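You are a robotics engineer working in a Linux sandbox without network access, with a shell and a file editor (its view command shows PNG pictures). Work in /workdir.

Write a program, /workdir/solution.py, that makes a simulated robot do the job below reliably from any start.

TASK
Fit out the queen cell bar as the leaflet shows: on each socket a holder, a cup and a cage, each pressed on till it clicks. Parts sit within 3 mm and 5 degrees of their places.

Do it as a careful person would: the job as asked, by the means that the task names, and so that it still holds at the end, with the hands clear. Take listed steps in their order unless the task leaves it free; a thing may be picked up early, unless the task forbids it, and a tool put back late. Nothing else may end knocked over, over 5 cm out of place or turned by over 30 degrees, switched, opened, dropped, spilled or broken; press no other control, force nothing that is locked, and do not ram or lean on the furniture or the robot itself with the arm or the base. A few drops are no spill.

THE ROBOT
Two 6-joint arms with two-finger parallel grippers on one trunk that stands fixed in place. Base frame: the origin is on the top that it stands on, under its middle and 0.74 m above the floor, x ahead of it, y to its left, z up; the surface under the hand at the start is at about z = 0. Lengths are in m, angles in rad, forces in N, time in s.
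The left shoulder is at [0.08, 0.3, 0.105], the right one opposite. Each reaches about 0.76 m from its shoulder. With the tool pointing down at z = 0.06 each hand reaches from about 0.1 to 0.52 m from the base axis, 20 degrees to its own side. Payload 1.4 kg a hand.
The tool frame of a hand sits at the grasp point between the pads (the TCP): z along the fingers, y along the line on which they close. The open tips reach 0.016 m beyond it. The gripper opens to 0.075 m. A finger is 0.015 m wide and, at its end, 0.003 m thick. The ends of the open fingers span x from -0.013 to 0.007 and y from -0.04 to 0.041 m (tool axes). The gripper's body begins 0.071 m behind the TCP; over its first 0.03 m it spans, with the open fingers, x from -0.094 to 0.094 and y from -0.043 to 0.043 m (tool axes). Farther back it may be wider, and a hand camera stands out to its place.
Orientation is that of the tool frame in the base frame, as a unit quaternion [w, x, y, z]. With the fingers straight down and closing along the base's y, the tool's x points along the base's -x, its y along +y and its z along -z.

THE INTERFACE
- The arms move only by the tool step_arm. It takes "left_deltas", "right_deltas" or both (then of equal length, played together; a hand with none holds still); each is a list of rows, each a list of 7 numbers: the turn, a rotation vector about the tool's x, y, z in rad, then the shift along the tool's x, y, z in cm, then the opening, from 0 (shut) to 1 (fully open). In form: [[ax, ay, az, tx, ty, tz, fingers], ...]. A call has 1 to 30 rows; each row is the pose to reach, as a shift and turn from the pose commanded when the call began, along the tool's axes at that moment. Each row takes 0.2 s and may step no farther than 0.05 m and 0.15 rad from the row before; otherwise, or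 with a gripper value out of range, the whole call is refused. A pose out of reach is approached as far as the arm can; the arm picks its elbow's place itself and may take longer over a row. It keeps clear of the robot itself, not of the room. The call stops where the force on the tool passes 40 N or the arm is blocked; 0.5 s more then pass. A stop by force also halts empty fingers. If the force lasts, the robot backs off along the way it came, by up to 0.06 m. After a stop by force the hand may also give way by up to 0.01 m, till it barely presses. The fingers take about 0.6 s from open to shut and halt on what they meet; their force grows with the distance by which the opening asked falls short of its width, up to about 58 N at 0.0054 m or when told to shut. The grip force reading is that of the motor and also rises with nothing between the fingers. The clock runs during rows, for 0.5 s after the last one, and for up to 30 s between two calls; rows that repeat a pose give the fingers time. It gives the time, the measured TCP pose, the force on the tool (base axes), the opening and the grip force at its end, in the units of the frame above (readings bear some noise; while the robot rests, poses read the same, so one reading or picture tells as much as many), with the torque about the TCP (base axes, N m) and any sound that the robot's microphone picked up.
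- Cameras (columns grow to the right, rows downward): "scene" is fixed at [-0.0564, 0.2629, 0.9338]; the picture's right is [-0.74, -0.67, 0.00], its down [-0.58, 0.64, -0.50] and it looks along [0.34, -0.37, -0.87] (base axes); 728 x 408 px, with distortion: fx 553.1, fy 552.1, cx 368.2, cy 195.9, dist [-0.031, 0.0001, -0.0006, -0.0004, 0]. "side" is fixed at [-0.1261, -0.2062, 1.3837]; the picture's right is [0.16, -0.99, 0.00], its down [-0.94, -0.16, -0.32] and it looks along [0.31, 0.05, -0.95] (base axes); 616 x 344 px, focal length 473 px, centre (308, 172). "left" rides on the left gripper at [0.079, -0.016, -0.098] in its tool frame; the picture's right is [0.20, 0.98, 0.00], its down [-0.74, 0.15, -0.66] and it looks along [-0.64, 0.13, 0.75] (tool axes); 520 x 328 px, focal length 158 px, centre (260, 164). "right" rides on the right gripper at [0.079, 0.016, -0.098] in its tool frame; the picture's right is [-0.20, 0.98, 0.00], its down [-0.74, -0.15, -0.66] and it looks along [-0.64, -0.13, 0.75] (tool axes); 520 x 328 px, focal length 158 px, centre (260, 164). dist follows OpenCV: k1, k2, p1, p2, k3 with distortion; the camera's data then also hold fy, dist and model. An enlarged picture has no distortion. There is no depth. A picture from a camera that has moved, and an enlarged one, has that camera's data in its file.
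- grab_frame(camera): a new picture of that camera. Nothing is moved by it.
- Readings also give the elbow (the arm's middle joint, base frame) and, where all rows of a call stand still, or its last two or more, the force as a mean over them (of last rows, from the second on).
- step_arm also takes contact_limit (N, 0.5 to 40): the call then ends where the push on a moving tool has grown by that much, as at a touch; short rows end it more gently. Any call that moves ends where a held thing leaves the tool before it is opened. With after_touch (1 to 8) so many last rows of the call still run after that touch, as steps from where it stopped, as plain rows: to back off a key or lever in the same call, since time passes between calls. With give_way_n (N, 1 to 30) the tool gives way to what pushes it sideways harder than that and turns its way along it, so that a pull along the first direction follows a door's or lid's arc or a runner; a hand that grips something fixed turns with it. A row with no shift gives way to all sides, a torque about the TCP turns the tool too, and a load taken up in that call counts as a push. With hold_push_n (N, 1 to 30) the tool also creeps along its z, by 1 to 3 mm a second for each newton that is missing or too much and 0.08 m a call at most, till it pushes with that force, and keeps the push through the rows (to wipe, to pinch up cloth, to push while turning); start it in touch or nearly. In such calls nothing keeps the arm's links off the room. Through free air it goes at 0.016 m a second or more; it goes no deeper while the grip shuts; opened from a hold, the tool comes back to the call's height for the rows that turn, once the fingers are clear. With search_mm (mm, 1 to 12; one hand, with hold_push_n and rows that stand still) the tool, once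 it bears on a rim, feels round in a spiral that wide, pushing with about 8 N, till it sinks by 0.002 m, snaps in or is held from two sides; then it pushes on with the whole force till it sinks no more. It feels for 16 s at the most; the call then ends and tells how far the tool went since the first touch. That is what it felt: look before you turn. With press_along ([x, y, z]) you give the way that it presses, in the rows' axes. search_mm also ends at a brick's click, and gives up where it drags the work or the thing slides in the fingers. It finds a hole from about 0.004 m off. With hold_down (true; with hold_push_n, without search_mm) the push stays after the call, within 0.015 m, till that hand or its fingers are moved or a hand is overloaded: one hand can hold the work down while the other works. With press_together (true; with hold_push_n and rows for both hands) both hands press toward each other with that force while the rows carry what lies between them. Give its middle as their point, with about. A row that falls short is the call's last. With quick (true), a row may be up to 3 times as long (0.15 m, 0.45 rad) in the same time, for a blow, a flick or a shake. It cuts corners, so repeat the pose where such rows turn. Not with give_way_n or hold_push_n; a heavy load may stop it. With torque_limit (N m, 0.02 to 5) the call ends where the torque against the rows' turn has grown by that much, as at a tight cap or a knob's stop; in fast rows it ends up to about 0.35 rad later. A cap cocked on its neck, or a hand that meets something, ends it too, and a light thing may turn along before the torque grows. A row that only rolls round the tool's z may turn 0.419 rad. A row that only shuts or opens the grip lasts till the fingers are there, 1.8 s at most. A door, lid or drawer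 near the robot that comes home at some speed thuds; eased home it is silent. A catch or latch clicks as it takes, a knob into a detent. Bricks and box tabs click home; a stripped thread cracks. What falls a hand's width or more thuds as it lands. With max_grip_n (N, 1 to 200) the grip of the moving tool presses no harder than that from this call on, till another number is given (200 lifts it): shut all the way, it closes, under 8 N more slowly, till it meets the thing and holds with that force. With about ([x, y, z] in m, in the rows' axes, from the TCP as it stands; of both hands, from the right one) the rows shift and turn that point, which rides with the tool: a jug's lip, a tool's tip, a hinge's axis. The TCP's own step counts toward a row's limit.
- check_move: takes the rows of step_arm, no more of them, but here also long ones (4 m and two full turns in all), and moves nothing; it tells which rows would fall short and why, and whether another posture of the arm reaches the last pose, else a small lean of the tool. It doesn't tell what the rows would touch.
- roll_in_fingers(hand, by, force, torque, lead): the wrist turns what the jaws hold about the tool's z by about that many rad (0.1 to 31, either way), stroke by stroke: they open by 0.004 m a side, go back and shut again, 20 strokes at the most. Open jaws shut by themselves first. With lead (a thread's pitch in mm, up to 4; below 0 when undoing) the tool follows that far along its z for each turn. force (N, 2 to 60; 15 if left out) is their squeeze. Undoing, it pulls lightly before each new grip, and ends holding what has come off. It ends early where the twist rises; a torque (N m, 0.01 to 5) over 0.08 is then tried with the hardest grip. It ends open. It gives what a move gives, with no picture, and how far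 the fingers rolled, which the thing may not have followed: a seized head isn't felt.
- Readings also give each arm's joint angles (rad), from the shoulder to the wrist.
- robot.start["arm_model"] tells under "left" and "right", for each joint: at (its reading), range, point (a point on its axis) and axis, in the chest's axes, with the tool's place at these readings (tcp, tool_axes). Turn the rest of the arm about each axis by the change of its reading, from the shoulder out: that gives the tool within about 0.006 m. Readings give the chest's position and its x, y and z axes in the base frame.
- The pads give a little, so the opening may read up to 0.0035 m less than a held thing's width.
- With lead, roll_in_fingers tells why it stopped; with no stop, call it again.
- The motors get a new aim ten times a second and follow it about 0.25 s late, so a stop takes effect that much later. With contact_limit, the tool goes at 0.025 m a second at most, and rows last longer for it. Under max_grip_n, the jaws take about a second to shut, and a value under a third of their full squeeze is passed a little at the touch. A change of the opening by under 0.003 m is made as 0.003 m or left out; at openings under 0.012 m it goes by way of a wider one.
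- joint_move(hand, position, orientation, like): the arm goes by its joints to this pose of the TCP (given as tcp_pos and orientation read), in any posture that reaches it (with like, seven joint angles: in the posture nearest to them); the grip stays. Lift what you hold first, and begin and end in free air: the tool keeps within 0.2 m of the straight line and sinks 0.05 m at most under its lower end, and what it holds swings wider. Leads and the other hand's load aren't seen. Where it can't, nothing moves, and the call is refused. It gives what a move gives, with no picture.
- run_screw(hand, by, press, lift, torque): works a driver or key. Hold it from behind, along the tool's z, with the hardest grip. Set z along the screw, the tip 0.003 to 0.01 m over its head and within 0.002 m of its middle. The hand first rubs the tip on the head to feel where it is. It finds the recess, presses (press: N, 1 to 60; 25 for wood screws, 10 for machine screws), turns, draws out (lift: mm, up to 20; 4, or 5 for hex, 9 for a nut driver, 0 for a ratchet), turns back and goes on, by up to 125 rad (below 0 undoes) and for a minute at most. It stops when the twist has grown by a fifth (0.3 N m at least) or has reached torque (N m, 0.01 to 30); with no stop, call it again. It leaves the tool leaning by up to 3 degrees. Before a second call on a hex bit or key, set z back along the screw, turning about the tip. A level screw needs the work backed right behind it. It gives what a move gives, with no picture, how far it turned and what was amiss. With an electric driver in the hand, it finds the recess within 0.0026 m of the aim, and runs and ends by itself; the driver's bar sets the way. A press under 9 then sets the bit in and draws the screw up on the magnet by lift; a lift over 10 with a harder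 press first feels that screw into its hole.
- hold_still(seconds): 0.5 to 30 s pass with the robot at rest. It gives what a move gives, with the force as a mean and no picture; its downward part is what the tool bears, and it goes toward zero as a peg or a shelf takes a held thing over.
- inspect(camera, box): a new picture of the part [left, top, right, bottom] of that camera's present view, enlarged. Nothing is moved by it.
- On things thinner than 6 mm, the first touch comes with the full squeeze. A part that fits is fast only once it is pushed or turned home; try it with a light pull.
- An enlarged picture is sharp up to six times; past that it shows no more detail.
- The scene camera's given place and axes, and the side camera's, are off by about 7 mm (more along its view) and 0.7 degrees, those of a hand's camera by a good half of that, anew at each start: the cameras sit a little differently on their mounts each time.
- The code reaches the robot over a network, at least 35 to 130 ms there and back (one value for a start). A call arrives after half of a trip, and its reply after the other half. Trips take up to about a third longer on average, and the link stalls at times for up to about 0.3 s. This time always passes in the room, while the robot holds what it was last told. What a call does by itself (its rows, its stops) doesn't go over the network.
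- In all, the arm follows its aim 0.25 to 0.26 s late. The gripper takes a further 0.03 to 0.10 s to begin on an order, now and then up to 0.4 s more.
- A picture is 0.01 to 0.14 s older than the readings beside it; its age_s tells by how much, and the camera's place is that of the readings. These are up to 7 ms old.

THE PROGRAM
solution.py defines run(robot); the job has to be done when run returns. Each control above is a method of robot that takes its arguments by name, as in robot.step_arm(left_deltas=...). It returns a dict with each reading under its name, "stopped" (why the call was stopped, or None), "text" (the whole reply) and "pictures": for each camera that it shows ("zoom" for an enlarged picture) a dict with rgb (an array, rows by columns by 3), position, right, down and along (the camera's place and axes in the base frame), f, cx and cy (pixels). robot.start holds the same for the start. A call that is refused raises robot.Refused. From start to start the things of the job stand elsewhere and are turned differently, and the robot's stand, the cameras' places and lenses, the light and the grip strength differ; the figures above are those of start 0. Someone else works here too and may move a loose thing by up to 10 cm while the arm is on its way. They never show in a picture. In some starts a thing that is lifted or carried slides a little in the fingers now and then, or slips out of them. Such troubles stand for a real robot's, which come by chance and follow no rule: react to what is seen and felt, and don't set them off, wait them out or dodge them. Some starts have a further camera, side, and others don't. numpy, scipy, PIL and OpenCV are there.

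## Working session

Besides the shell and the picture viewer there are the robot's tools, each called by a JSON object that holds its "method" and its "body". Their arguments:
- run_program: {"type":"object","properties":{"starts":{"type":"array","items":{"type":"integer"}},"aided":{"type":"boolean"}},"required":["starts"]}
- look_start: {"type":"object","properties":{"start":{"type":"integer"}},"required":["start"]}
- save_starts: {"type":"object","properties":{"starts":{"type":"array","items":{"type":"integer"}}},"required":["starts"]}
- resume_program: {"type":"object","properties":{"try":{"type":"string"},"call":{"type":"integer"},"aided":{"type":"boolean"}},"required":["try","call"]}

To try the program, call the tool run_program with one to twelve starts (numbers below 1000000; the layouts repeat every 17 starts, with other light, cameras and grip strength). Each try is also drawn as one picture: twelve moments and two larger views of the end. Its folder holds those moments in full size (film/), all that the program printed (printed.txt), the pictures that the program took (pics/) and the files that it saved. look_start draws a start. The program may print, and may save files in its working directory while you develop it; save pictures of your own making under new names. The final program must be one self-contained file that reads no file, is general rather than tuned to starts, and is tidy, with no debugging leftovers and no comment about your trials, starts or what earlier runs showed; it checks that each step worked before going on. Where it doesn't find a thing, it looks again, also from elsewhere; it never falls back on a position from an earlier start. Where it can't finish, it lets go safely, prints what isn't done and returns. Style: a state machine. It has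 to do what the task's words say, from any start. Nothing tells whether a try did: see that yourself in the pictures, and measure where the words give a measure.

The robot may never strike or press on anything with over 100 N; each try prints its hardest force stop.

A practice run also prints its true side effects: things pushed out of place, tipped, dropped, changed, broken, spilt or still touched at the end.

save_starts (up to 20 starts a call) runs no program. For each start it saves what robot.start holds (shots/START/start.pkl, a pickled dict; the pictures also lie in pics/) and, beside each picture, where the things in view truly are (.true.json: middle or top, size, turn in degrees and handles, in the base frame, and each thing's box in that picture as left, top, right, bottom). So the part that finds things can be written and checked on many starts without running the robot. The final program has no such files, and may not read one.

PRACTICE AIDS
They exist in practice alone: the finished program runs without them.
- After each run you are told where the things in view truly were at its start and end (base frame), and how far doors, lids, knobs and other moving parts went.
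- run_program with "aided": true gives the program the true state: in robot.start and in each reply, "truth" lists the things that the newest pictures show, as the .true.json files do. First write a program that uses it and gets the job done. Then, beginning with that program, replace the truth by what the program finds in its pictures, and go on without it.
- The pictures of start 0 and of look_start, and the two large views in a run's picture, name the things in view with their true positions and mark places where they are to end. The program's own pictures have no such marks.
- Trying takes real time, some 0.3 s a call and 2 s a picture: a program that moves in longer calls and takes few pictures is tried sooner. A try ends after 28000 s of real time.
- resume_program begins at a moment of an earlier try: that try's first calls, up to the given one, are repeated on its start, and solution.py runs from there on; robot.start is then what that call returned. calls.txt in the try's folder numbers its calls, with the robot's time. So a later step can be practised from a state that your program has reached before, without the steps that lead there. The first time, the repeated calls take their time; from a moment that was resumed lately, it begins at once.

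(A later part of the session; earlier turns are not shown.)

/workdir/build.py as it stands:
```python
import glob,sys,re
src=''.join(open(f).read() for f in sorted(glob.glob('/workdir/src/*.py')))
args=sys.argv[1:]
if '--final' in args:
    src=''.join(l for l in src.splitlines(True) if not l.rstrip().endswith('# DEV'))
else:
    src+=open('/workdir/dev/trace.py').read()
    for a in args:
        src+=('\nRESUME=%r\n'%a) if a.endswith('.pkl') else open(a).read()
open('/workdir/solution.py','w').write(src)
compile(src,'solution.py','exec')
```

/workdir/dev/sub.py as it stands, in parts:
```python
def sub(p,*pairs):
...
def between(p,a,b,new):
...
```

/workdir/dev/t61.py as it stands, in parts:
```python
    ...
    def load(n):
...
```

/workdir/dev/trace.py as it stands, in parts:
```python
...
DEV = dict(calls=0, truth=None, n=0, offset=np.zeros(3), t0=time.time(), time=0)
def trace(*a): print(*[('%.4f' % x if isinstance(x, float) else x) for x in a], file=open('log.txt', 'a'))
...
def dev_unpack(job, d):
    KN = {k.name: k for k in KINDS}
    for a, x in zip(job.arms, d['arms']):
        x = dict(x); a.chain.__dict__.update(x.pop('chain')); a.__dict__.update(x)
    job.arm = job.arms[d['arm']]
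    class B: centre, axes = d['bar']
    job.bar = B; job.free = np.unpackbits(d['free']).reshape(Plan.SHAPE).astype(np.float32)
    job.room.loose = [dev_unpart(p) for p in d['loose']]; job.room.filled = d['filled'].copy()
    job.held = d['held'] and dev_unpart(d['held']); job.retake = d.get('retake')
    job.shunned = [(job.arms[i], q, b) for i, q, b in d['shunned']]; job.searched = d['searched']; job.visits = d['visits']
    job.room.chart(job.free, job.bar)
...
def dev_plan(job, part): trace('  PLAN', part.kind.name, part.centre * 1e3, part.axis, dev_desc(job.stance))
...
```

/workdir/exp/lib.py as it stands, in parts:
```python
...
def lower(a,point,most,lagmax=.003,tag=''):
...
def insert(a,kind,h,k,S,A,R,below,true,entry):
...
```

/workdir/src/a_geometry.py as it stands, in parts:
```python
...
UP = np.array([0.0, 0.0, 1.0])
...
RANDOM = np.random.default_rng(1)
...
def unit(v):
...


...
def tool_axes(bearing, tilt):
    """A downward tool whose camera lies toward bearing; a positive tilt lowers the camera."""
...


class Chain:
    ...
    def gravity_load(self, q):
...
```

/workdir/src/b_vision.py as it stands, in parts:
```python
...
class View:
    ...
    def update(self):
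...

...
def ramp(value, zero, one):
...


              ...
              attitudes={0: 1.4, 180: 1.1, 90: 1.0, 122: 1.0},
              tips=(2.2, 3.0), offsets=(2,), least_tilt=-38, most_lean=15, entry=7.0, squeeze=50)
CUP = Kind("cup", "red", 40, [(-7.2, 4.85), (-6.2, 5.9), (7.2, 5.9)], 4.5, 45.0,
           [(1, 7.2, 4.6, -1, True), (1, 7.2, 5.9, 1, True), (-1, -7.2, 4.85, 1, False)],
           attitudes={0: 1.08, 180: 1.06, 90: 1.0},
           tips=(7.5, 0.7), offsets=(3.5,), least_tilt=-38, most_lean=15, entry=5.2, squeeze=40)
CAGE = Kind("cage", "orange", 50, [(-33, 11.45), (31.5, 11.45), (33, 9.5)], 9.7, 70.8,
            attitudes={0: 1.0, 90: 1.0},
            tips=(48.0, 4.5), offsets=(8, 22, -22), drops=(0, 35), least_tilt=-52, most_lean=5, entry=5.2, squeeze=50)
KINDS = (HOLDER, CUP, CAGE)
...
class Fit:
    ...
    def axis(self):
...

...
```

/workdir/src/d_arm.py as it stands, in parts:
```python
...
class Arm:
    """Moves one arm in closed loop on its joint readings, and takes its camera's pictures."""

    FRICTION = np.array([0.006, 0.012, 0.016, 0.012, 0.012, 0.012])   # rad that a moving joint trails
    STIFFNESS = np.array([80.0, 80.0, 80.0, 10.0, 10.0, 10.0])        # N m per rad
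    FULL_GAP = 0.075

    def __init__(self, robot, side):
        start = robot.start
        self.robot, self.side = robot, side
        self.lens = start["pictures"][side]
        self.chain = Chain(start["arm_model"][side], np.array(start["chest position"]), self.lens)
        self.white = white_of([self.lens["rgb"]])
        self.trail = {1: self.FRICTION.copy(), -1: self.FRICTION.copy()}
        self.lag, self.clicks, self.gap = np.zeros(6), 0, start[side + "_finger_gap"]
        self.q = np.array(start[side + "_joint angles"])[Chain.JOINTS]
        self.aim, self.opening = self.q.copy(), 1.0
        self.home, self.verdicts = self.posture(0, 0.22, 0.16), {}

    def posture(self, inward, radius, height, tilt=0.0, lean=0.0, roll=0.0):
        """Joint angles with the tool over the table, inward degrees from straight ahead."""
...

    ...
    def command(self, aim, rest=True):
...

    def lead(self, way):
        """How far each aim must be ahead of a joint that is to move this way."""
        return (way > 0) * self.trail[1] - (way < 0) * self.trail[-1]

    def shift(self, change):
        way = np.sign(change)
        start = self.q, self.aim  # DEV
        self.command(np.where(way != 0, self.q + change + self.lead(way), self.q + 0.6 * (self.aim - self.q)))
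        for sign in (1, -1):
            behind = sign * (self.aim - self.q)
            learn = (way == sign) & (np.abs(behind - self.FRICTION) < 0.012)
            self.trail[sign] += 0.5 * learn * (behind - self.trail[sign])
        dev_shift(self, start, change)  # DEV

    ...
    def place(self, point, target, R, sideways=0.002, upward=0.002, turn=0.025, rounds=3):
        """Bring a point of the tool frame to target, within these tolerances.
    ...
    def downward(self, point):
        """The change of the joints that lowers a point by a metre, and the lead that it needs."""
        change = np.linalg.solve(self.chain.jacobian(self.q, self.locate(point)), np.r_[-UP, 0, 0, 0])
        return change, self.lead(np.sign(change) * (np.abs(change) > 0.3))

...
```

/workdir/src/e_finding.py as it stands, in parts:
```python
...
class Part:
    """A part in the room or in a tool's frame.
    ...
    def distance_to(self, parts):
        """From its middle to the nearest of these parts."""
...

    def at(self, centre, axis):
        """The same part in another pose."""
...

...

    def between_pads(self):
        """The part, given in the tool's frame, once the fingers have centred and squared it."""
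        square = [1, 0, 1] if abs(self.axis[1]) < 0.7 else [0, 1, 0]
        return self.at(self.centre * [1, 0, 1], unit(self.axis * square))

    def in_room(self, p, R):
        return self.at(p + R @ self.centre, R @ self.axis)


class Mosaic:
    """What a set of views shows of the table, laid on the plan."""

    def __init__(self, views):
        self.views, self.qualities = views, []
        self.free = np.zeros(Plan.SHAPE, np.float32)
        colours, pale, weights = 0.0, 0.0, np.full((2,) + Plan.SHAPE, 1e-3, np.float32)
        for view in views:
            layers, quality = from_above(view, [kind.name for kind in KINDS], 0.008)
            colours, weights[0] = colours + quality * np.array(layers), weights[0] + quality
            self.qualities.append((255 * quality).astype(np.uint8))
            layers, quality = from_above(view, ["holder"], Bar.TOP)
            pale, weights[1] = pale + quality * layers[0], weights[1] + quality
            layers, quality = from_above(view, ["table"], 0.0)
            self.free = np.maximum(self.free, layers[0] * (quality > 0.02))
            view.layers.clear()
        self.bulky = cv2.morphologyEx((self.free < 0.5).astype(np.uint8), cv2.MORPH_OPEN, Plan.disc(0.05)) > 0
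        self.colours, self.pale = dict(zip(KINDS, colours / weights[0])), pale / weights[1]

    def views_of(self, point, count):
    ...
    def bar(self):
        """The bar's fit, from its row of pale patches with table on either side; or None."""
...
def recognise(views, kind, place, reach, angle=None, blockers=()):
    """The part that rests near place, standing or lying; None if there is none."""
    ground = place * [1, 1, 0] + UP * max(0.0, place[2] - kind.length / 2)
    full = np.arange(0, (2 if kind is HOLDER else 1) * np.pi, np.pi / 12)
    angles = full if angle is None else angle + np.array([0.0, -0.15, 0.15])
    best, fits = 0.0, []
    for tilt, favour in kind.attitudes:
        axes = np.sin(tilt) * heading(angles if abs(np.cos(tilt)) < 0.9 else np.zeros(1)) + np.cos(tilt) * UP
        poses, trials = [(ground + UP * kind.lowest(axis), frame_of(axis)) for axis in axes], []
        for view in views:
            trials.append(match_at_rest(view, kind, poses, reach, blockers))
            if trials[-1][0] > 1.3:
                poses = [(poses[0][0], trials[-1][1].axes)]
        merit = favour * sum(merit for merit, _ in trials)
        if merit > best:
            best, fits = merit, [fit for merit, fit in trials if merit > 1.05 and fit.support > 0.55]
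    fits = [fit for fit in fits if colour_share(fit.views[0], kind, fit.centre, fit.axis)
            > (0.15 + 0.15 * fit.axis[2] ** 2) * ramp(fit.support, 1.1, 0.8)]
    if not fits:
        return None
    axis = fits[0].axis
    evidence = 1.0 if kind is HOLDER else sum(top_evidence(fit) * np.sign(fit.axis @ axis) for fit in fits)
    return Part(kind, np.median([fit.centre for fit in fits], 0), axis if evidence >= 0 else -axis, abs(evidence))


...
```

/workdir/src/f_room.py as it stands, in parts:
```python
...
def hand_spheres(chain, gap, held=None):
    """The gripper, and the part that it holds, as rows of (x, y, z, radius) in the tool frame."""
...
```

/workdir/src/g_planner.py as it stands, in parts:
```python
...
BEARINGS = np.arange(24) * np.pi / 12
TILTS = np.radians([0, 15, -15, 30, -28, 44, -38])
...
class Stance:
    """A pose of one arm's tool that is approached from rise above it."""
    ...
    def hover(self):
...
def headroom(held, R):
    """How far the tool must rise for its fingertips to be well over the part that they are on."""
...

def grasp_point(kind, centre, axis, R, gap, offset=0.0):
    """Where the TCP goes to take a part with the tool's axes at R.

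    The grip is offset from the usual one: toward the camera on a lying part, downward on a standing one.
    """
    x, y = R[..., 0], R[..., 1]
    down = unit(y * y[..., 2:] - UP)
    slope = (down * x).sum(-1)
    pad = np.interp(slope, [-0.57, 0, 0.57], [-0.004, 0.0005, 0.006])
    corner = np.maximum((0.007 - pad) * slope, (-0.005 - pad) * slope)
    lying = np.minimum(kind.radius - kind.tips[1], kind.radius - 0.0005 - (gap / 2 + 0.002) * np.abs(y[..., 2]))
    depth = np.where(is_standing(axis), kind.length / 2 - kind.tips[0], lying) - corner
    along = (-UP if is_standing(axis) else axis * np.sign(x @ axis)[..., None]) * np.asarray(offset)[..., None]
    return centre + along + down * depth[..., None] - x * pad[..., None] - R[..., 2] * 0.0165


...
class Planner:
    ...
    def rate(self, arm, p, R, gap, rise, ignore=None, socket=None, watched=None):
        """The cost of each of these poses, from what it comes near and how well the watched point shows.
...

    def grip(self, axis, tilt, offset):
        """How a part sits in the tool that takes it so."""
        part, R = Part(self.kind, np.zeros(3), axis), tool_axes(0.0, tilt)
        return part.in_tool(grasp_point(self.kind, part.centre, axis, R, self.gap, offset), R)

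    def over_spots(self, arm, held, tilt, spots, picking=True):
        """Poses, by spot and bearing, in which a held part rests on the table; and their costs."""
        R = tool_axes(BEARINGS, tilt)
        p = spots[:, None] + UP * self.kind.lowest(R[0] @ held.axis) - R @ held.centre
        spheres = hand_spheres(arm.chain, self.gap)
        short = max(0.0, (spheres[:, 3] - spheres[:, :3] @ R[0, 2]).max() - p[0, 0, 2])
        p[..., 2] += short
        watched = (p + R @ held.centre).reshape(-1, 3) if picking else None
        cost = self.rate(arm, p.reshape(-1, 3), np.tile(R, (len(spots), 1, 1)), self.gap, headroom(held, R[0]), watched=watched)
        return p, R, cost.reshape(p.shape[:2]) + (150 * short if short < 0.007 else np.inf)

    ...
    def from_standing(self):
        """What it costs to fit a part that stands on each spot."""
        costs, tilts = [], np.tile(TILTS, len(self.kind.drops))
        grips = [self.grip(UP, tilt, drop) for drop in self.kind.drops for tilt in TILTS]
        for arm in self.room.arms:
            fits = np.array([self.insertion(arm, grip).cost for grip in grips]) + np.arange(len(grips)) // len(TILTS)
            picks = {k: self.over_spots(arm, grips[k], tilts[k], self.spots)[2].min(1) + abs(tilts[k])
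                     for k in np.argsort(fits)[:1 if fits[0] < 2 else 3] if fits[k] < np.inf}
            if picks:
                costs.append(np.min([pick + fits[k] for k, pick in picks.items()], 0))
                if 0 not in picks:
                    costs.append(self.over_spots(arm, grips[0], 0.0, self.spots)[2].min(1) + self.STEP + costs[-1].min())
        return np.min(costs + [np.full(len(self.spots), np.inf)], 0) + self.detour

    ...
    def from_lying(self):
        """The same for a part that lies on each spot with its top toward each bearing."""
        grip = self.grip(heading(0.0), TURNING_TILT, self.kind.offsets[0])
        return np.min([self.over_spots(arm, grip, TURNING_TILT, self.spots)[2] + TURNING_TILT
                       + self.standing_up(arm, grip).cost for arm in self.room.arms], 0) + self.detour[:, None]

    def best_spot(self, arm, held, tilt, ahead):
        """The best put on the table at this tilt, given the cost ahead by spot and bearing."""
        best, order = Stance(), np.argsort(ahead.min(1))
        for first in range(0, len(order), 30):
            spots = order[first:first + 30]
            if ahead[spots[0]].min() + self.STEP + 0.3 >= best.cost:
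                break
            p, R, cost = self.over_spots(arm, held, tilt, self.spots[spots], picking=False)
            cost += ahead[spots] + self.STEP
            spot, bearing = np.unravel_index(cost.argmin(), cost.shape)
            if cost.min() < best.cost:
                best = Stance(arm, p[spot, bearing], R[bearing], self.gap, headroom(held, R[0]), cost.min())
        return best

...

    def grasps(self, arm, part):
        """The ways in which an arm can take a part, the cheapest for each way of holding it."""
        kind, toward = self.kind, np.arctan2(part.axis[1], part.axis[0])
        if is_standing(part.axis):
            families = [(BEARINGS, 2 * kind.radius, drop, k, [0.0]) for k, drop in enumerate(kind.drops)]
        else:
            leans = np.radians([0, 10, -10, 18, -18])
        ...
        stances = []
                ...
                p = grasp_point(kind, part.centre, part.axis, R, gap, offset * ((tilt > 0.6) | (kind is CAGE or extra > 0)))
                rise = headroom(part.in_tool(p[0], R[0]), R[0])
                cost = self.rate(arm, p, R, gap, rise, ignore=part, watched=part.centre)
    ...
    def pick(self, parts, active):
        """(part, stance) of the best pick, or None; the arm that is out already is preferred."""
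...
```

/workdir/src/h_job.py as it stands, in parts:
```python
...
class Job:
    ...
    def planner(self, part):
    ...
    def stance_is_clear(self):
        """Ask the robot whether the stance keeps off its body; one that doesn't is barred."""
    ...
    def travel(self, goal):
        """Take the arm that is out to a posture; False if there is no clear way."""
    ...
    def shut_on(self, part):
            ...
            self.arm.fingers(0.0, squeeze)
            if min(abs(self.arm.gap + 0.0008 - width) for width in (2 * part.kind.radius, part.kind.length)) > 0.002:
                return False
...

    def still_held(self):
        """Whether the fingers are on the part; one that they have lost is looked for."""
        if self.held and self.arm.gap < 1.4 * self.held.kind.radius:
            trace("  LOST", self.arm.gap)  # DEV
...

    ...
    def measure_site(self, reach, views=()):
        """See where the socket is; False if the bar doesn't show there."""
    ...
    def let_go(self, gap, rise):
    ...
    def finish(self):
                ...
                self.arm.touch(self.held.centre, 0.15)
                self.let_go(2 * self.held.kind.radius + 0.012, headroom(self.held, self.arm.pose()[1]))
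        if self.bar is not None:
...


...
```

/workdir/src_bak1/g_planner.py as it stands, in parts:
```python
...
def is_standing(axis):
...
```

```bash
cd /workdir; cat > /tmp/ed.py <<'EOF'
import sys; sys.path.insert(0,'dev')
from sub import *
sub('src/b_vision.py','offsets=(3.5,)','offsets=(2,)')
sub('src/d_arm.py',
"""    FRICTION = np.array([0.006, 0.012, 0.016, 0.012, 0.012, 0.012])   # rad that a moving joint trails
""",
"""    FRICTION = np.array([0.008, 0.003, 0.003, 0.012, 0.014, 0.012])   # rad that a moving joint trails
    DRAG = np.array([0.0, 0.0021, 0.0026, 0.005, 0.005, 0.0])         # and more for each N m that it bears
""",
"self.trail = {1: self.FRICTION.copy(), -1: self.FRICTION.copy()}",
"self.trail = {1: np.ones(6), -1: np.ones(6)}      # learnt factors on the friction, for each way",
'''    def lead(self, way):
        """How far each aim must be ahead of a joint that is to move this way."""
        return (way > 0) * self.trail[1] - (way < 0) * self.trail[-1]

    def shift(self, change):
        way = np.sign(change)
        start = self.q, self.aim  # DEV
        self.command(np.where(way != 0, self.q + change + self.lead(way), self.q + 0.6 * (self.aim - self.q)))
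        for sign in (1, -1):
            behind = sign * (self.aim - self.q)
            learn = (way == sign) & (np.abs(behind - self.FRICTION) < 0.012)
            self.trail[sign] += 0.5 * learn * (behind - self.trail[sign])
''',
'''    def friction(self, q):
        return self.FRICTION + self.DRAG * np.abs(self.chain.gravity_load(q))

    def lead(self, q, way):
        """How far each aim must be ahead of a joint that is to move this way at a posture."""
        return ((way > 0) * self.trail[1] - (way < 0) * self.trail[-1]) * self.friction(q)

    def shift(self, change):
        """Turn the joints by this much, and learn from how far they stay behind their aims."""
        way, goal = np.sign(change), self.q + change
        start = self.q, self.aim  # DEV
        self.command(np.where(way != 0, goal + self.lead(goal, way), self.q + 0.6 * (self.aim - self.q)))
        for sign in (1, -1):
            behind = sign * (self.aim - self.q) / self.friction(goal)
            learn = (way == sign) & (behind > -0.3) & (behind < 2.0)
            self.trail[sign] += 0.4 * learn * (behind - self.trail[sign])
''',
"return change, self.lead(np.sign(change) * (np.abs(change) > 0.3))",
"return change, self.lead(self.q, np.sign(change) * (np.abs(change) > 0.3))")
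sub('dev/trace.py',"a.__dict__.update(x)\n","a.__dict__.update(x)\n        if a.trail[1].max() < .05: a.trail = {1: np.ones(6), -1: np.ones(6)}\n")
sub('src/e_finding.py',
'''    def between_pads(self):
        """The part, given in the tool's frame, once the fingers have centred and squared it."""
        square = [1, 0, 1] if abs(self.axis[1]) < 0.7 else [0, 1, 0]
        return self.at(self.centre * [1, 0, 1], unit(self.axis * square))

    def in_room(self, p, R):
        return self.at(p + R @ self.centre, R @ self.axis)
''',
'''    def in_room(self, p, R):
        return self.at(p + R @ self.centre, R @ self.axis)

    # These are for a part that is given in the tool's frame.

    @property
    def by_faces(self):
        return abs(self.axis[1]) > 0.7

    @property
    def width(self):
        """Its size between the pads."""
        return self.kind.length if self.by_faces else 2 * self.kind.radius

    @property
    def opening(self):
        """The gap at which the fingers are well clear of it."""
        return min(self.width + 0.012, Arm.FULL_GAP)

    def between_pads(self):
        """The part once the fingers have centred and squared it."""
        return self.at(self.centre * [1, 0, 1], unit(self.axis * ([0, 1, 0] if self.by_faces else [1, 0, 1])))
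''',
"ramp(fit.support, 1.1, 0.8)]","ramp(fit.support, 1.0, 0.8)]")
sub('src/g_planner.py',
'''def grasp_point(kind, centre, axis, R, gap, offset=0.0):
    """Where the TCP goes to take a part with the tool's axes at R.

    The grip is offset from the usual one: toward the camera on a lying part, downward on a standing one.
    """
''',
'''def grasp_point(kind, centre, axis, R, gap, offset, drop):
    """Where the TCP goes to take a part with the tool's axes at R.

    The grip lies offset nearer to the camera's side than the usual one, and drop lower.
    """
''',
'''    along = (-UP if is_standing(axis) else axis * np.sign(x @ axis)[..., None]) * np.asarray(offset)[..., None]
    return centre + along + down * depth[..., None] - x * pad[..., None] - R[..., 2] * 0.0165
''',
'''    shift = unit(np.cross(UP, y)) * np.asarray(offset)[..., None] - UP * drop
    return centre + shift + down * depth[..., None] - x * pad[..., None] - R[..., 2] * 0.0165
''',
'''    def grip(self, axis, tilt, offset):''','''    def grip(self, axis, tilt, offset, drop):''',
"axis, R, self.gap, offset), R)","axis, R, self.gap, offset, drop), R)",
"spheres = hand_spheres(arm.chain, self.gap)\n","spheres = hand_spheres(arm.chain, held.opening)\n",
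"np.tile(R, (len(spots), 1, 1)), self.gap, headroom","np.tile(R, (len(spots), 1, 1)), held.opening, headroom",
"self.grip(UP, tilt, drop) for","self.grip(UP, tilt, 0.0, drop) for",
"TURNING_TILT, self.kind.offsets[0])","TURNING_TILT, self.kind.offsets[0], 0.0)",
"R[bearing], self.gap, headroom","R[bearing], held.opening, headroom")
between('src/g_planner.py','    def grasps(self','                rise = headroom(part.in_tool',
'''    def families(self, part):
        """The kinds of grip on a part, as (extra cost, bearings, leans, width, offset, drop).

        The dear ones are for tight places: off the middle of the pads, by the two faces, or by one end.
        """
        kind, toward, width = self.kind, np.arctan2(part.axis[1], part.axis[0]), 2 * self.kind.radius
        asides = (0.0035, -0.0035) if kind is CUP else ()
        if is_standing(part.axis):
            return ([(k, BEARINGS, [0.0], width, 0.0, drop) for k, drop in enumerate(kind.drops)]
                    + [(2.0, BEARINGS, [0.0], width, aside, 0.0) for aside in asides])
        leans, across = np.radians([0, 10, -10, 18, -18]), [toward + np.pi / 2, toward - np.pi / 2]
        families = [(0.6 * (k > 0), [toward + turn], leans, width, offset, 0.0)
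                    for turn in (0, np.pi) for k, offset in enumerate(kind.offsets)]
        families.append((1.5 if kind is CUP else 3.0, across, [0.0], kind.length + width * abs(part.axis[2]), 0.0, 0.0))
        for aside in asides:
            families.append((2.0, across, [0.0], kind.length, aside, 0.0))
            families += [(3.0, toward + turn + np.array([0, 0.35, -0.35]), leans, width, 1.85 * aside, 0.0) for turn in (0, np.pi)]
        return sorted(families, key=lambda family: family[0])

    def grasps(self, arm, part):
        """The ways in which an arm can take a part, the cheapest for each way of holding it."""
        kind, toward, stances = self.kind, np.arctan2(part.axis[1], part.axis[0]), []
        for extra, bearings, leans, width, offset, drop in self.families(part):
            if extra > 1 and any(stance.cost < extra for stance in stances):
                break
            bearing, lean, tilt = (a.ravel() for a in np.meshgrid(bearings, leans, TILTS))
            R = Rotation.from_rotvec(np.outer(lean, part.axis)).as_matrix() @ tool_axes(bearing, tilt)
            offsets = offset * ((tilt > 0.6) | (kind is CAGE or extra > 0))
            for gap, narrow in ((min(width + 0.012, Arm.FULL_GAP), 0.0), (min(width + 0.006, Arm.FULL_GAP), 0.7)):
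                p = grasp_point(kind, part.centre, part.axis, R, gap, offsets, drop)
''')
sub('src/h_job.py',
"if min(abs(self.arm.gap + 0.0008 - width) for width in (2 * part.kind.radius, part.kind.length)) > 0.002:",
"if abs(self.arm.gap + 0.0008 - held.width) > 0.002:",
"self.arm.gap < 1.4 * self.held.kind.radius","self.arm.gap < 0.7 * self.held.width",
"self.let_go(2 * self.held.kind.radius + 0.012, headroom","self.let_go(self.held.opening, headroom")
EOF
python3 /tmp/ed.py && python3 build.py && cat dev/common.py | head -40; cat exp/e64.py; grep -h "grip True" runs/02[1-6]*/log.txt | awk '{printf "%.4f\n",$3}' | sort | uniq -c | tr '\n' ' '
```

```text
import sys,pickle,time,glob,json; sys.path.insert(0,'/workdir')
from mont import mont
from truth import things
for _f in sorted(glob.glob('/workdir/src/*.py')): exec(compile(open(_f).read(),_f,'exec'))
np.set_printoptions(precision=2,suppress=True,linewidth=200)
def load_survey(s):
    d=pickle.load(open(f'/workdir/runs/007_start{s}/log.pkl','rb'));st=pickle.load(open(f'/workdir/shots/{s}/start.pkl','rb'))
    chains={h:Chain(d['model'][h],np.array(d['chest']),st['pictures'][h]) for h in('right','left')}
    views=[];gv={}
    for h,ch in chains.items():
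        white=white_of([st['pictures'][h]['rgb']]+[L['pic']['rgb'] for L in d['log'] if L['hand']==h])
        for L in d['log']:
            if L['hand']!=h: continue
            q=np.array(L['r'][h+'_joint angles'])[Chain.JOINTS]
            views.append(View(L['pic'],white,ch,ch.readings_of(L['pic'],q),np.clip((L['q']-q)/[.003,.008,.01,.008,.008,.008],-1,1),0.))
        gv[h]=[View(p,white,ch,ch.readings_of(p,np.array(r[h+'_joint angles'])[Chain.JOINTS]),0.,r[h+'_finger_gap']) for r,p in d['grip'][h][:2]]
    return chains,views,gv
def draw(view,items,scale=1,crop=None):
    im=np.clip(view.layer('rgb'),0,255).astype(np.uint8)[:,:,::-1]
    im=cv2.resize(im,None,fx=scale,fy=scale,interpolation=cv2.INTER_CUBIC);U=[]
    for it in items:
        _,uv,n=visible_edges(view,*it);U.append(uv)
        for u in uv: cv2.circle(im,tuple(int(round(x)) for x in (u+.5)*scale-.5),0 if scale<2 else 1,(255,0,255),-1)
    if crop:
        c=((view.project(items[0][1])[0]+.5)*scale).astype(int);im=np.pad(im,((crop,crop),(crop,crop),(0,0)));c=np.clip(c,0,np.array(im.shape[1::-1])-2*crop)
        im=im[c[1]:c[1]+2*crop,c[0]:c[0]+2*crop]
    return np.ascontiguousarray(im)
exec(open('/workdir/exp/base.py').read())
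def bgr(v): return np.ascontiguousarray(np.clip(v.layer('rgb'),0,255).astype(np.uint8)[:,:,::-1])
def sheet(run,sel=None,cols=3,scale=1,out='/workdir/v/a.png'):
    d=load(run+'/state.pkl');ims=[]
    for i,(tag,v,k,c,A) in enumerate(d['pics']):
        if sel is not None and i not in sel: continue
        im=draw(v,[(Bar(k) if isinstance(k,int) else {x.name:x for x in KINDS}[k],c,A)])
        cv2.putText(im,'%d %s'%(i,tag),(5,15),0,.5,(0,255,255),1);ims.append(im)
    mont(ims,out,cols,scale);return d
class FakeRobot:
    def __init__(s,n): s.start=pickle.load(open(f'/workdir/shots/{n}/start.pkl','rb'))
def trace(*a): pass
KN={k.name:k for k in KINDS}
class Exp(Job):
    MOST_VISITS = {}
    trials = 0
    def choose(self):
        if DEV['calls'] > 2300: return self.finish
        opts = []; self.room.filled[:] = 1
        for part in self.room.loose:
            if part.kind is CUP and not is_standing(part.axis):
                for arm in self.arms:
                    for st in self.planner(part).grasps(arm, part):
                        if st.R[2, 0] < -0.65 and abs(st.R[2, 1]) < 0.05 and st.R[:, 0] @ part.axis > 0.6 and st.gap > 0.02 and st.cost < 2.5:
                            opts.append((st.cost + part.moves, part, st))
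        if not opts: return self.finish
        _, self.part, self.stance = min(opts, key=lambda o: o[0])
        dev_plan(self, self.part)
        return self.approach if self.stance_is_clear() else self.choose
    def grasp(self):
        arm, part, kind, stance = self.arm, self.part, CUP, self.stance
        part.moves += 1
        grip = part.in_tool(stance.p, stance.R)
        def move(height, sideways, upward, along=0.0):
            R = turn_onto(part.axis, self.seen.axis) @ stance.R
            arm.place(grip.centre, self.seen.centre + UP * height + self.seen.axis * along, R, sideways, upward, rounds=4)
        move(0.022, 0.0015, 0.002)
        found, ground = self.follow(0.004), None
        spheres = hand_spheres(arm.chain, arm.gap)
        lowest = spheres[np.argmin(spheres[:, :3] @ stance.R[2] - spheres[:, 3])]
        move(0.005, 0.0015, 0.0015)
        if arm.touch(lowest[:3], 0.01):
            ground = arm.locate(lowest[:3])[2] - lowest[3]
            found = self.follow(0.003, ground)
            for k in range(14):
                if not found: break
                along, height = RANDOM.uniform(-0.004, 0.0025), RANDOM.uniform(-0.0005, 0.002)
                move(height, 0.001, 0.0007, along)
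                arm.relax()
                found = self.follow(0.002, ground)
                if not found: break
                p, R = arm.pose(); corner = arm.locate(np.array([0.007, 0, 0.0165])) - self.seen.centre
                before = self.seen
                v0 = arm.close_view(before.ends, 0.012)
                f0 = Fit([v0], CUP, before.centre, frame_of(before.axis), belief(0.003, [0.004, 0.004, 0.1][::1]))
                t0 = v0.tool.T @ (f0.centre - v0.tcp)
                arm.fingers(0.0, 6); g1 = arm.gap
                g2 = 0; t1 = t0 * 0; a1 = t1; dz = (arm.pose()[0] - p)[2]
                if g1 > 0.008:
                    arm.fingers(0.0, 40); g2 = arm.gap
                if g2 > 0.008:
                    v1 = arm.close_view(before.ends, 0.012)
                    _, c, a = best_match(v1, CUP, [(before.centre, frame_of(before.axis))], 0.003)
                    f1 = Fit([v1], CUP, c, a, belief(0.003, 0.1)); t1 = v1.tool.T @ (f1.centre - v1.tcp); a1 = v1.tool.T @ f1.axis
                    dev_pic(self, 'after', v1, CUP, f1.centre, f1.axes)
                print(arm.side, *['%.2f' % (x * 1e3) for x in (corner @ before.axis, corner[2], corner @ R[:, 1], g1, g2, dz, *t0, *t1, *a1)], DEV['n'], file=open('trials.txt', 'a'))
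                arm.relax(); arm.fingers(stance.gap)
                if g2 < 0.008: break
                found = self.follow(0.003, ground)
        self.let_go(stance.gap, stance.rise)
        self.park()
        r = arm.robot.inspect(camera='scene', box=[0, 0, 728, 408]); DEV['truth'] = r['truth']
        T = [np.array(t['centre']) - DEV['offset'] for t in r['truth'] if t['name'].endswith('cup')]
        others = [p for p in self.room.loose if p.kind is CUP and p is not part]
        T = [t for t in T if all(np.hypot(*(t - o.centre)[:2]) > 0.015 for o in others)]
        if T: part.centre[:2] = min(T, key=lambda t: np.linalg.norm(t - part.centre))[:2]
        return self.choose
Job = Exp
      1 0.0104       4 0.0105      45 0.0106      20 0.0107      44 0.0108      43 0.0109      26 0.0110      20 0.0111      13 0.0112       1 0.0136       1 0.0138       1 0.0141       1 0.0209       1 0.0211       8 0.0212      18 0.0213      15 0.0214      13 0.0215      37 0.0216      32 0.0217      37 0.0218       4 0.0219      31 0.0220       4 0.0221      14 0.0222       3 0.0223      54 0.0224       7 0.0225       5 0.0226 
```

```bash
cd /workdir; ls shots | head -30 | tr '\n' ' '; python3 -c "
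import json,glob
f=sorted(glob.glob('shots/0/pics/*scene*.true.json'))[0]
d=json.load(open(f))
L=d if isinstance(d,list) else d.get('things',d)
for t in L:
    if not any(t['name'].endswith(k) for k in ('cup','holder','cage')): print(t)
print([ (t['name'],t.get('tilt')) for t in L])
"; cd dev; time python3 t47.py -c cage cup holder 2>&1 | tail -5 | cut -c1-2500
```

```text
0 1 10 11 12 13 14 15 16 2 3 4 5 6 7 8 9 {'name': 'leaflet', 'centre': [0.612, -0.244, 0.133], 'size': [0.42, 0.193, 0.265], 'yaw': -97.0, 'tilt': 0, 'foot_top_z': [0.0, 0.265], 'box': [170, -22, 396, 152]}
[('cup holder', 0), ('queen cell cup', 90), ('cell cage', 90), ('cup holder', 0), ('queen cell cup', 90), ('cell cage', 90), ('cup holder', 0), ('queen cell cup', 90), ('cell cage', 90), ('cup holder', 0), ('queen cell cup', 90), ('cell cage', 90), ('cup holder', 0), ('queen cell cup', 90), ('cell cage', 90), ('leaflet', 0)]
Counter({('cup', 90): 690, ('holder', 0): 256, ('cup', 0): 237, ('cup', 180): 174, ('cage', 90): 149, ('cage', 0): 105, ('holder', 120): 12, ('holder', 180): 3})
012_0 80 holder 122 none; 012_4 31 holder 0 wrong120; 012_4 37 holder 0 wrong120; 012_4 99 holder 0 none; 012_4 105 holder 0 wrong120; 017_4 400 cup 90 none; 017_4 474 cup 0 none; 017_7 298 cup 90 none; 021_1 162 cup 90 none; 021_1 165 cup 90 none; 021_1 166 cup 90 none; 021_1 168 cup 90 none; 021_1 169 cup 90 none; 021_1 172 cup 90 none; 021_1 174 cup 90 none; 021_1 175 cup 90 none; 021_1 177 cup 90 none; 021_1 179 cup 90 none; 021_1 183 cup 90 none; 021_1 186 cup 90 none; 021_1 194 cup 90 none; 021_1 196 cup 90 none; 021_1 198 cup 90 none; 021_1 200 cup 90 none; 021_1 202 cup 90 none; 021_1 204 cup 90 none; 021_1 219 cup 90 none; 021_1 223 cup 90 none; 021_1 224 cup 90 none; 021_1 226 cup 90 none; 021_1 228 cup 90 none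; 021_1 230 cup 90 none; 021_1 232 cup 90 none; 021_1 239 cup 90 none; 021_1 241 cup 90 none; 021_1 243 cup 90 none; 021_1 245 cup 90 none; 021_1 247 cup 90 none; 021_1 251 cup 90 none; 021_1 253 cup 90 none; 021_1 255 cup 90 none; 021_1 259 cup 90 none; 021_1 261 cup 90 none; 021_1 263 cup 90 none; 021_1 266 cup 90 none; 021_1 267 cup 90 none; 021_1 269 cup 90 none; 021_1 271 cup 90 none; 021_1 273 cup 90 none; 021_1 275 cup 90 none; 021_1 283 cup 90 none; 021_1 285 cup 90 none; 021_1 289 cup 90 none; 021_1 291 cup 90 none; 021_1 297 cup 90 none; 021_1 301 cup 90 none; 021_1 303 cup 90 none; 021_1 305 cup 90 none; 021_1 307 cup 90 wrong180; 021_1 309 cup 90 none; 021_1 311 cup 90 none; 021_1 314 cup 90 none; 021_1 316 cup 90 none; 021_1 318 cup 90 none; 021_1 320 cup 90 none; 021_1 324 cup 90 none; 021_1 326 cup 90 none; 021_1 328 cup 90 none; 021_1 330 cup 90 none; 021_1 332 cup 90 none; 021_1 334 cup 90 none; 021_1 336 cup 90 none; 021_1 338 cup 90 none; 021_1 342 cup 90 none; 021_1 344 cup 90 none; 021_5 96 cup 90 none; 021_5 100 cup 90 none; 021_5 184 cup 90 none; 024_7 159 cup 0 none; 024_7 163 cup 0 none; 024_8 313 cage 90 none; 26_12 232 cup 90 none; 
[(('cage', 0, 'ok'), 105), (('cage', 90, 'none'), 1), (('cage', 90, 'ok'), 148), (('cup', 0, 'none'), 3), (('cup', 0, 'ok'), 234), (('cup', 90, 'none'), 72), (('cup', 90, 'ok'), 617), (('cup', 90, 'wrong180'), 1), (('cup', 180, 'ok'), 174), (('holder', 0, 'none'), 1), (('holder', 0, 'ok'), 252), (('holder', 0, 'wrong120'), 3), (('holder', 120, 'none'), 1), (('holder', 120, 'ok'), 11), (('holder', 180, 'ok'), 3)]
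{('holder', 0): array([-3.17, -0.22,  3.84]), ('holder', 180): array([0.81, 1.38, 2.94]), ('holder', 120): array([-1.81,  0.03,  0.93]), ('cup', 90): array([-2.29,  1.09,  4.9 ]), ('cup', 0): array([-1.25,  1.24,  3.81]), ('cage', 90): array([-3.48, -0.65,  2.35]), ('cage', 0): array([-1.2 , -0.4 ,  3.26]), ('cup', 180): array([-1.37, -1.08,  0.9 ])}
real	5m46.940s
user	6m16.130s
sys	0m38.816s
```

```bash
cd /workdir; cat > exp/e66.py <<'EOF'
class Exp(Job):
    MOST_VISITS = {}
    todo = [CAGE, CUP, CAGE, CUP]
    phase = 'plant'; target = None; n = 0
    def choose(self):
        if DEV['calls'] > 2600: return self.finish
        self.site = None
        if self.phase == 'rescue':
            kind = self.todo[0]
            near = [p for p in self.room.loose if p.kind is kind and np.linalg.norm((p.centre - self.target)[:2]) < 0.025]
            self.n += 1
            if near and self.n < 9:
                choice = self.planner(near[0]).pick(near[:1], self.arm)
                if choice:
                    self.part, self.stance = choice
                    dev_plan(self, self.part)
                    return self.approach if self.stance_is_clear() else self.choose
            trace('EXP rescue end', kind.name, 'near', len(near), 'n', self.n)
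            self.todo.pop(0); self.phase = 'plant'
        if not self.todo: return self.finish
        kind = self.todo[0]; self.room.filled[:] = KINDS.index(kind); opts = []
        for part in self.room.loose:
            if part.kind is kind and not is_standing(part.axis) and not part.moves:
                for arm in self.arms:
                    pl = self.planner(part); fam = [(0.0,) + f[1:] for f in pl.families(part) if len(f[1]) == 2][:1]
                    pl.families = lambda part: fam
                    for st in pl.grasps(arm, part):
                        if abs(st.R[2, 0]) < 0.1:
                            opts.append((st.cost + 3 * (np.sign(st.arm.chain.base[1]) != np.sign(self.bar.centre[1])), part, st))
        if not opts:
            self.todo.pop(0); return self.choose
        _, self.part, self.stance = min(opts, key=lambda o: o[0])
        dev_plan(self, self.part)
        return self.approach if self.stance_is_clear() else self.choose
    def carry(self):
        if self.phase == 'rescue':
            self.retake = True
            return Job.carry(self)
        arm, held, kind = self.arm, self.held, self.held.kind; opts = []
        pl = self.planner(held); A = self.room.bar_axes; c = self.room.sockets[2] * [1, 1, 0]
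        for side in (-1, 1):
            for x in np.arange(-0.13, 0.131, 0.02):
                spot = c + A[:, 0] * x + A[:, 1] * side * (0.03 + kind.radius + 0.001)
                if Part(kind, spot + UP * kind.radius, UP).distance_to(self.room.loose) < kind.length / 2 + 0.025: continue
                for b in (0, np.pi):
                    R = tool_axes(np.arctan2(A[1, 1], A[0, 1]) + b, 0.0)
                    p = spot + UP * kind.radius - R @ held.centre
                    cost = pl.rate(arm, p[None] + UP * 0.012, R[None], held.opening, 0.05)[0]
                    opts.append((cost + RANDOM.uniform(0, 1.5), spot, Stance(arm, p, R, held.opening, 0.055, 0.0)))
        cost, self.target, self.stance = min(opts, key=lambda o: o[0])
        trace('EXP plant', kind.name, cost, self.target * 1e3)
        if cost == np.inf or not self.stance_is_clear() or not self.travel(self.stance.hover()):
            return Job.carry(self)
        self.phase, self.n = 'rescue', 0
        k = int(np.argmin(np.linalg.norm(self.room.sockets - self.target, axis=1))); self.stance.socket = k
        self.site = (self.room.sockets[k], A)
        if self.measure_site(0.012):
            d = (self.site[0] - self.room.sockets[k]) * [1, 1, 0]; self.stance.p = self.stance.p + d; trace('EXP shift', d * 1e3)
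        self.stance.socket = None; self.site = None
        arm.place(np.zeros(3), self.stance.p + UP * 0.03, self.stance.R, 0.0007, 0.002, rounds=5)
        arm.place(np.zeros(3), self.stance.p + UP * 0.012, self.stance.R, 0.0007, 0.002, rounds=5)
        arm.place(np.zeros(3), self.stance.p + UP * 0.006, self.stance.R, 0.0007, 0.002, rounds=5)
        return self.set_down
Job = Exp
EOF
python3 build.py exp/e66.py; grep -n "choose\] call" runs/026_start12/log.txt | head -2; grep -n "choose\] call" runs/026_start7/log.txt | head -2
```

```text
20:[choose] call 121 t 68 cpu 28 mem 263 filled [0 0 0 0 0]
37:[choose] call 190 t 154 cpu 30 mem 263 filled [0 0 0 0 0]
20:[choose] call 121 t 65 cpu 26 mem 271 filled [0 0 0 0 0]
49:[choose] call 204 t 161 cpu 28 mem 271 filled [1 0 0 0 0]
```

{"method": "run_program", "body": {"starts": [12,7], "aided": true}}

```text
start 12: the program crashed; ended at 183 s after 230 calls; force stops 0; side effects: qc cage0 is still touched; picture: runs/031_start12/film.png
truly, at the start (base frame, m): cup holder middle [0.281, 0.155, 0.008], turned -157.0 degrees; queen cell cup middle [0.266, -0.191, 0.006], turned 154.0 degrees; cell cage middle [0.221, -0.511, 0.012], turned 3.0 degrees; cup holder middle [0.373, 0.199, 0.008], turned 129.0 degrees; queen cell cup middle [0.092, 0.003, 0.006], turned 136.0 degrees; cell cage middle [0.325, 0.056, 0.012], turned -46.0 degrees; cup holder middle [0.315, -0.17, 0.008], turned -167.0 degrees; queen cell cup middle [0.284, -0.007, 0.006], turned 15.0 degrees; cell cage middle [0.388, -0.458, 0.012], turned 97.0 degrees; cup holder middle [0.306, 0.22, 0.008], turned -148.0 degrees; cell cage middle [0.402, -0.257, 0.012], turned -9.0 degrees; cup holder middle [0.147, -0.43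, 0.008], turned 50.0 degrees; queen cell cup middle [0.37, -0.18, 0.006], turned 91.0 degrees; cell cage middle [0.334, -0.197, 0.012], turned -101.0 degrees; leaflet middle [0.551, -0.238, 0.133], turned -90.0 degrees; enamel mug middle [0.61, 0.32, 0.04], turned -60.0 degrees
truly, at the end (base frame, m): cup holder middle [0.281, 0.155, 0.008], turned -157.0 degrees; queen cell cup middle [0.266, -0.191, 0.006], turned 154.0 degrees; cell cage middle [0.228, -0.052, 0.056], turned 0.0 degrees; cup holder middle [0.373, 0.199, 0.008], turned 129.0 degrees; queen cell cup middle [0.092, 0.003, 0.006], turned 136.0 degrees; cell cage middle [0.325, 0.056, 0.012], turned -46.0 degrees; cup holder middle [0.315, -0.17, 0.008], turned -167.0 degrees; queen cell cup middle [0.284, -0.007, 0.006], turned 15.0 degrees; cell cage middle [0.388, -0.458, 0.012], turned 97.0 degrees; cup holder middle [0.306, 0.22, 0.008], turned -148.0 degrees; queen cell cup middle [0.303, -0.056, 0.006], turned 57.0 degrees; cell cage middle [0.402, -0.257, 0.012], turned -9.0 degrees; cup holder middle [0.147, -0.43, 0.008], turned 50.0 degrees; cell cage middle [0.334, -0.197, 0.012], turned -101.0 degrees; cell bar middle [0.185, -0.18, 0.024], turned -90.0 degrees; enamel mug middle [0.61, 0.32, 0.04], turned -60.0 degrees
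Traceback (most recent call last):
  File "solution.py", line 2385, in run
    job.work()
    ~~~~~~~~^^
  File "solution.py", line 1831, in work
    state = state()
  File "solution.py", line 2427, in carry
    return Job.carry(self)
           ~~~~~~~~~^^^^^^
  File "solution.py", line 2427, in carry
    return Job.carry(self)
           ~~~~~~~~~^^^^^^
  File "solution.py", line 2427, in carry
    return Job.carry(self)
           ~~~~~~~~~^^^^^^
RecursionError: maximum recursion depth exceeded

start 7: the program crashed; ended at 186 s after 228 calls; force stops 0; side effects: qc cage0 is still touched; picture: runs/031_start7/film.png
truly, at the start (base frame, m): cup holder middle [0.405, 0.297, 0.008], turned 111.0 degrees; queen cell cup middle [0.431, 0.208, 0.006], turned 27.0 degrees; cell cage middle [0.14, 0.043, 0.012], turned 57.0 degrees; cup holder middle [0.459, 0.375, 0.008], turned -51.0 degrees; queen cell cup middle [0.339, 0.537, 0.006], turned 94.0 degrees; cell cage middle [0.357, 0.17, 0.012], turned -173.0 degrees; cup holder middle [0.46, 0.458, 0.008], turned -165.0 degrees; queen cell cup middle [0.289, 0.167, 0.006], turned -176.0 degrees; cell cage middle [0.284, -0.001, 0.011], turned 166.0 degrees; cup holder middle [0.45, 0.54, 0.008], turned 21.0 degrees; queen cell cup middle [0.263, 0.552, 0.006], turned -127.0 degrees; cell cage middle [0.136, -0.147, 0.012], turned -125.0 degrees; cup holder middle [0.336, 0.259, 0.008], turned -122.0 degrees; queen cell cup middle [0.303, 0.104, 0.006], turned 57.0 degrees; cell cage middle [0.398, -0.222, 0.012], turned 108.0 degrees; cell bar middle [0.235, 0.17, 0.024], turned -90.0 degrees
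truly, at the end (base frame, m): cup holder middle [0.405, 0.297, 0.008], turned 111.0 degrees; queen cell cup middle [0.431, 0.208, 0.006], turned 27.0 degrees; cell cage middle [0.278, 0.299, 0.057], turned -178.0 degrees; cup holder middle [0.459, 0.375, 0.008], turned -51.0 degrees; queen cell cup middle [0.339, 0.537, 0.006], turned 94.0 degrees; cell cage middle [0.421, 0.118, 0.012], turned -129.0 degrees; cup holder middle [0.46, 0.458, 0.008], turned -165.0 degrees; queen cell cup middle [0.289, 0.167, 0.006], turned -176.0 degrees; cell cage middle [0.284, -0.001, 0.011], turned 166.0 degrees; cup holder middle [0.45, 0.54, 0.008], turned 21.0 degrees; queen cell cup middle [0.263, 0.552, 0.006], turned -127.0 degrees; cell cage middle [0.136, -0.147, 0.012], turned -125.0 degrees; cup holder middle [0.336, 0.259, 0.008], turned -122.0 degrees; queen cell cup middle [0.303, 0.104, 0.006], turned 57.0 degrees; cell cage middle [0.398, -0.222, 0.012], turned 108.0 degrees; cell bar middle [0.235, 0.17, 0.024], turned -90.0 degrees
Traceback (most recent call last):
  File "solution.py", line 2385, in run
    job.work()
    ~~~~~~~~^^
  File "solution.py", line 1831, in work
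    state = state()
  File "solution.py", line 2427, in carry
    return Job.carry(self)
           ~~~~~~~~~^^^^^^
  File "solution.py", line 2427, in carry
    return Job.carry(self)
           ~~~~~~~~~^^^^^^
  File "solution.py", line 2427, in carry
    return Job.carry(self)
           ~~~~~~~~~^^^^^^
RecursionError: maximum recursion depth exceeded
```

```bash
cd /workdir; sed -i 's/Job.carry(self)/super().carry()/' exp/e66.py; python3 build.py exp/e66.py; sed -n 20,60p runs/031_start12/log.txt | cut -c1-200
```

```text
[choose] call 121 t 68 cpu 28 mem 258 filled [0 0 0 0 0]
  PLAN cage [ 216.81 -512.31   11.35] [ 0.06 -1.   -0.02] r p[ 217. -512.   21.] b183 t-0 l0 g75 c0.0 sNone
[approach] call 121 t 68 cpu 28 mem 258 filled [2 2 2 2 2]
  seen #1 [ 217.82 -513.88   11.2 ] moved [ 1.01 -1.57 -0.16] turned 1 ev 0.02 was 0.80 face [2.7  1.09] TRUE-est [-1.01  1.55  0.8 ] tilt 90
[grasp] call 126 t 100 cpu 29 mem 258 filled [2 2 2 2 2]
  follow #2 sup 0.90 n 122 [ 217.57 -514.69   11.36] tool [-0.37 -1.51 31.17] gamma 41.0 side -57.3 gap 74.7 TRUE-est [-0.76  2.36  0.64] tilt 90
  follow #3 sup 0.95 n 97 [ 216.78 -515.26   11.29] tool [ 1.5  -0.44 10.17] gamma -159.4 side -57.3 gap 74.7 TRUE-est [ 0.03  2.93 -0.29] tilt 90
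  follow #4 sup 0.97 n 98 [ 216.39 -515.49   11.39] tool [ 0.84  0.01 10.17] gamma -165.6 side -57.3 gap 74.7 TRUE-est [ 0.42  3.15 -0.39] tilt 90
  grip True 0.0651 want [ 0.5  -0.    9.55] seen [ 0.73  0.18 10.28]
[carry] call 148 t 119 cpu 29 mem 258 filled [2 2 2 2 2]
EXP plant cage 0.5465 [223.76 -51.86   0.  ]
  site #6 sup 1.00 n 108 [180.92 -67.76  24.33] [-0.01 -0.1  -0.01]
EXP shift [-0.3   1.89  0.  ]
[set_down] call 163 t 134 cpu 29 mem 258 filled [2 2 2 2 2]
  touch [ 0.   -2.86 -5.12 -6.41 -6.95] [-0.3, 0.8, 7.4]
[choose] call 186 t 157 cpu 29 mem 258 filled [2 2 2 2 2]
  PLAN cage [223.19 -50.21  11.45] [-0. -1. -0.] r p[226. -50.  22.] b180 t-15 l0 g75 c4.5 sNone
[approach] call 206 t 157 cpu 31 mem 258 filled [2 2 2 2 2]
  seen #7 [221.96 -50.7   12.42] moved [-1.23 -0.49  0.97] turned 3 ev 0.11 was 0.52 face [3.03 1.66] TRUE-est [ 1.85 -2.63 -1.42] tilt 90
[grasp] call 210 t 164 cpu 31 mem 258 filled [2 2 2 2 2]
  follow #8 sup 0.63 n 122 [222.38 -50.58  13.17] tool [-6.29 -0.76 29.79] gamma 49.0 side -57.2 gap 75.0 TRUE-est [ 1.43 -2.76 -2.17] tilt 90
  follow #9 sup 0.62 n 99 [221.57 -50.35  12.69] tool [ 0.82 -0.27 10.88] gamma -22.7 side -57.3 gap 75.0 TRUE-est [ 2.24 -2.98 -1.69] tilt 90
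  follow #10 sup 0.62 n 101 [221.23 -50.31  12.96] tool [ 0.72 -0.23 10.94] gamma -9.2 side -57.3 gap 75.0 TRUE-est [ 2.58 -3.02 -1.96] tilt 90
  grip True 0.0654 want [ 0.02  0.   10.65] seen [ 0.71 -0.24 10.93]
[carry] call 230 t 183 cpu 31 mem 258 filled [2 2 2 2 2]
Traceback (most recent call last):
  File "solution.py", line 2385, in run
    job.work()
    ~~~~~~~~^^
  File "solution.py", line 1831, in work
    state = state()
  File "solution.py", line 2427, in carry
    return Job.carry(self)
           ~~~~~~~~~^^^^^^
  File "solution.py", line 2427, in carry
    return Job.carry(self)
           ~~~~~~~~~^^^^^^
  File "solution.py", line 2427, in carry
    return Job.carry(self)
           ~~~~~~~~~^^^^^^
```

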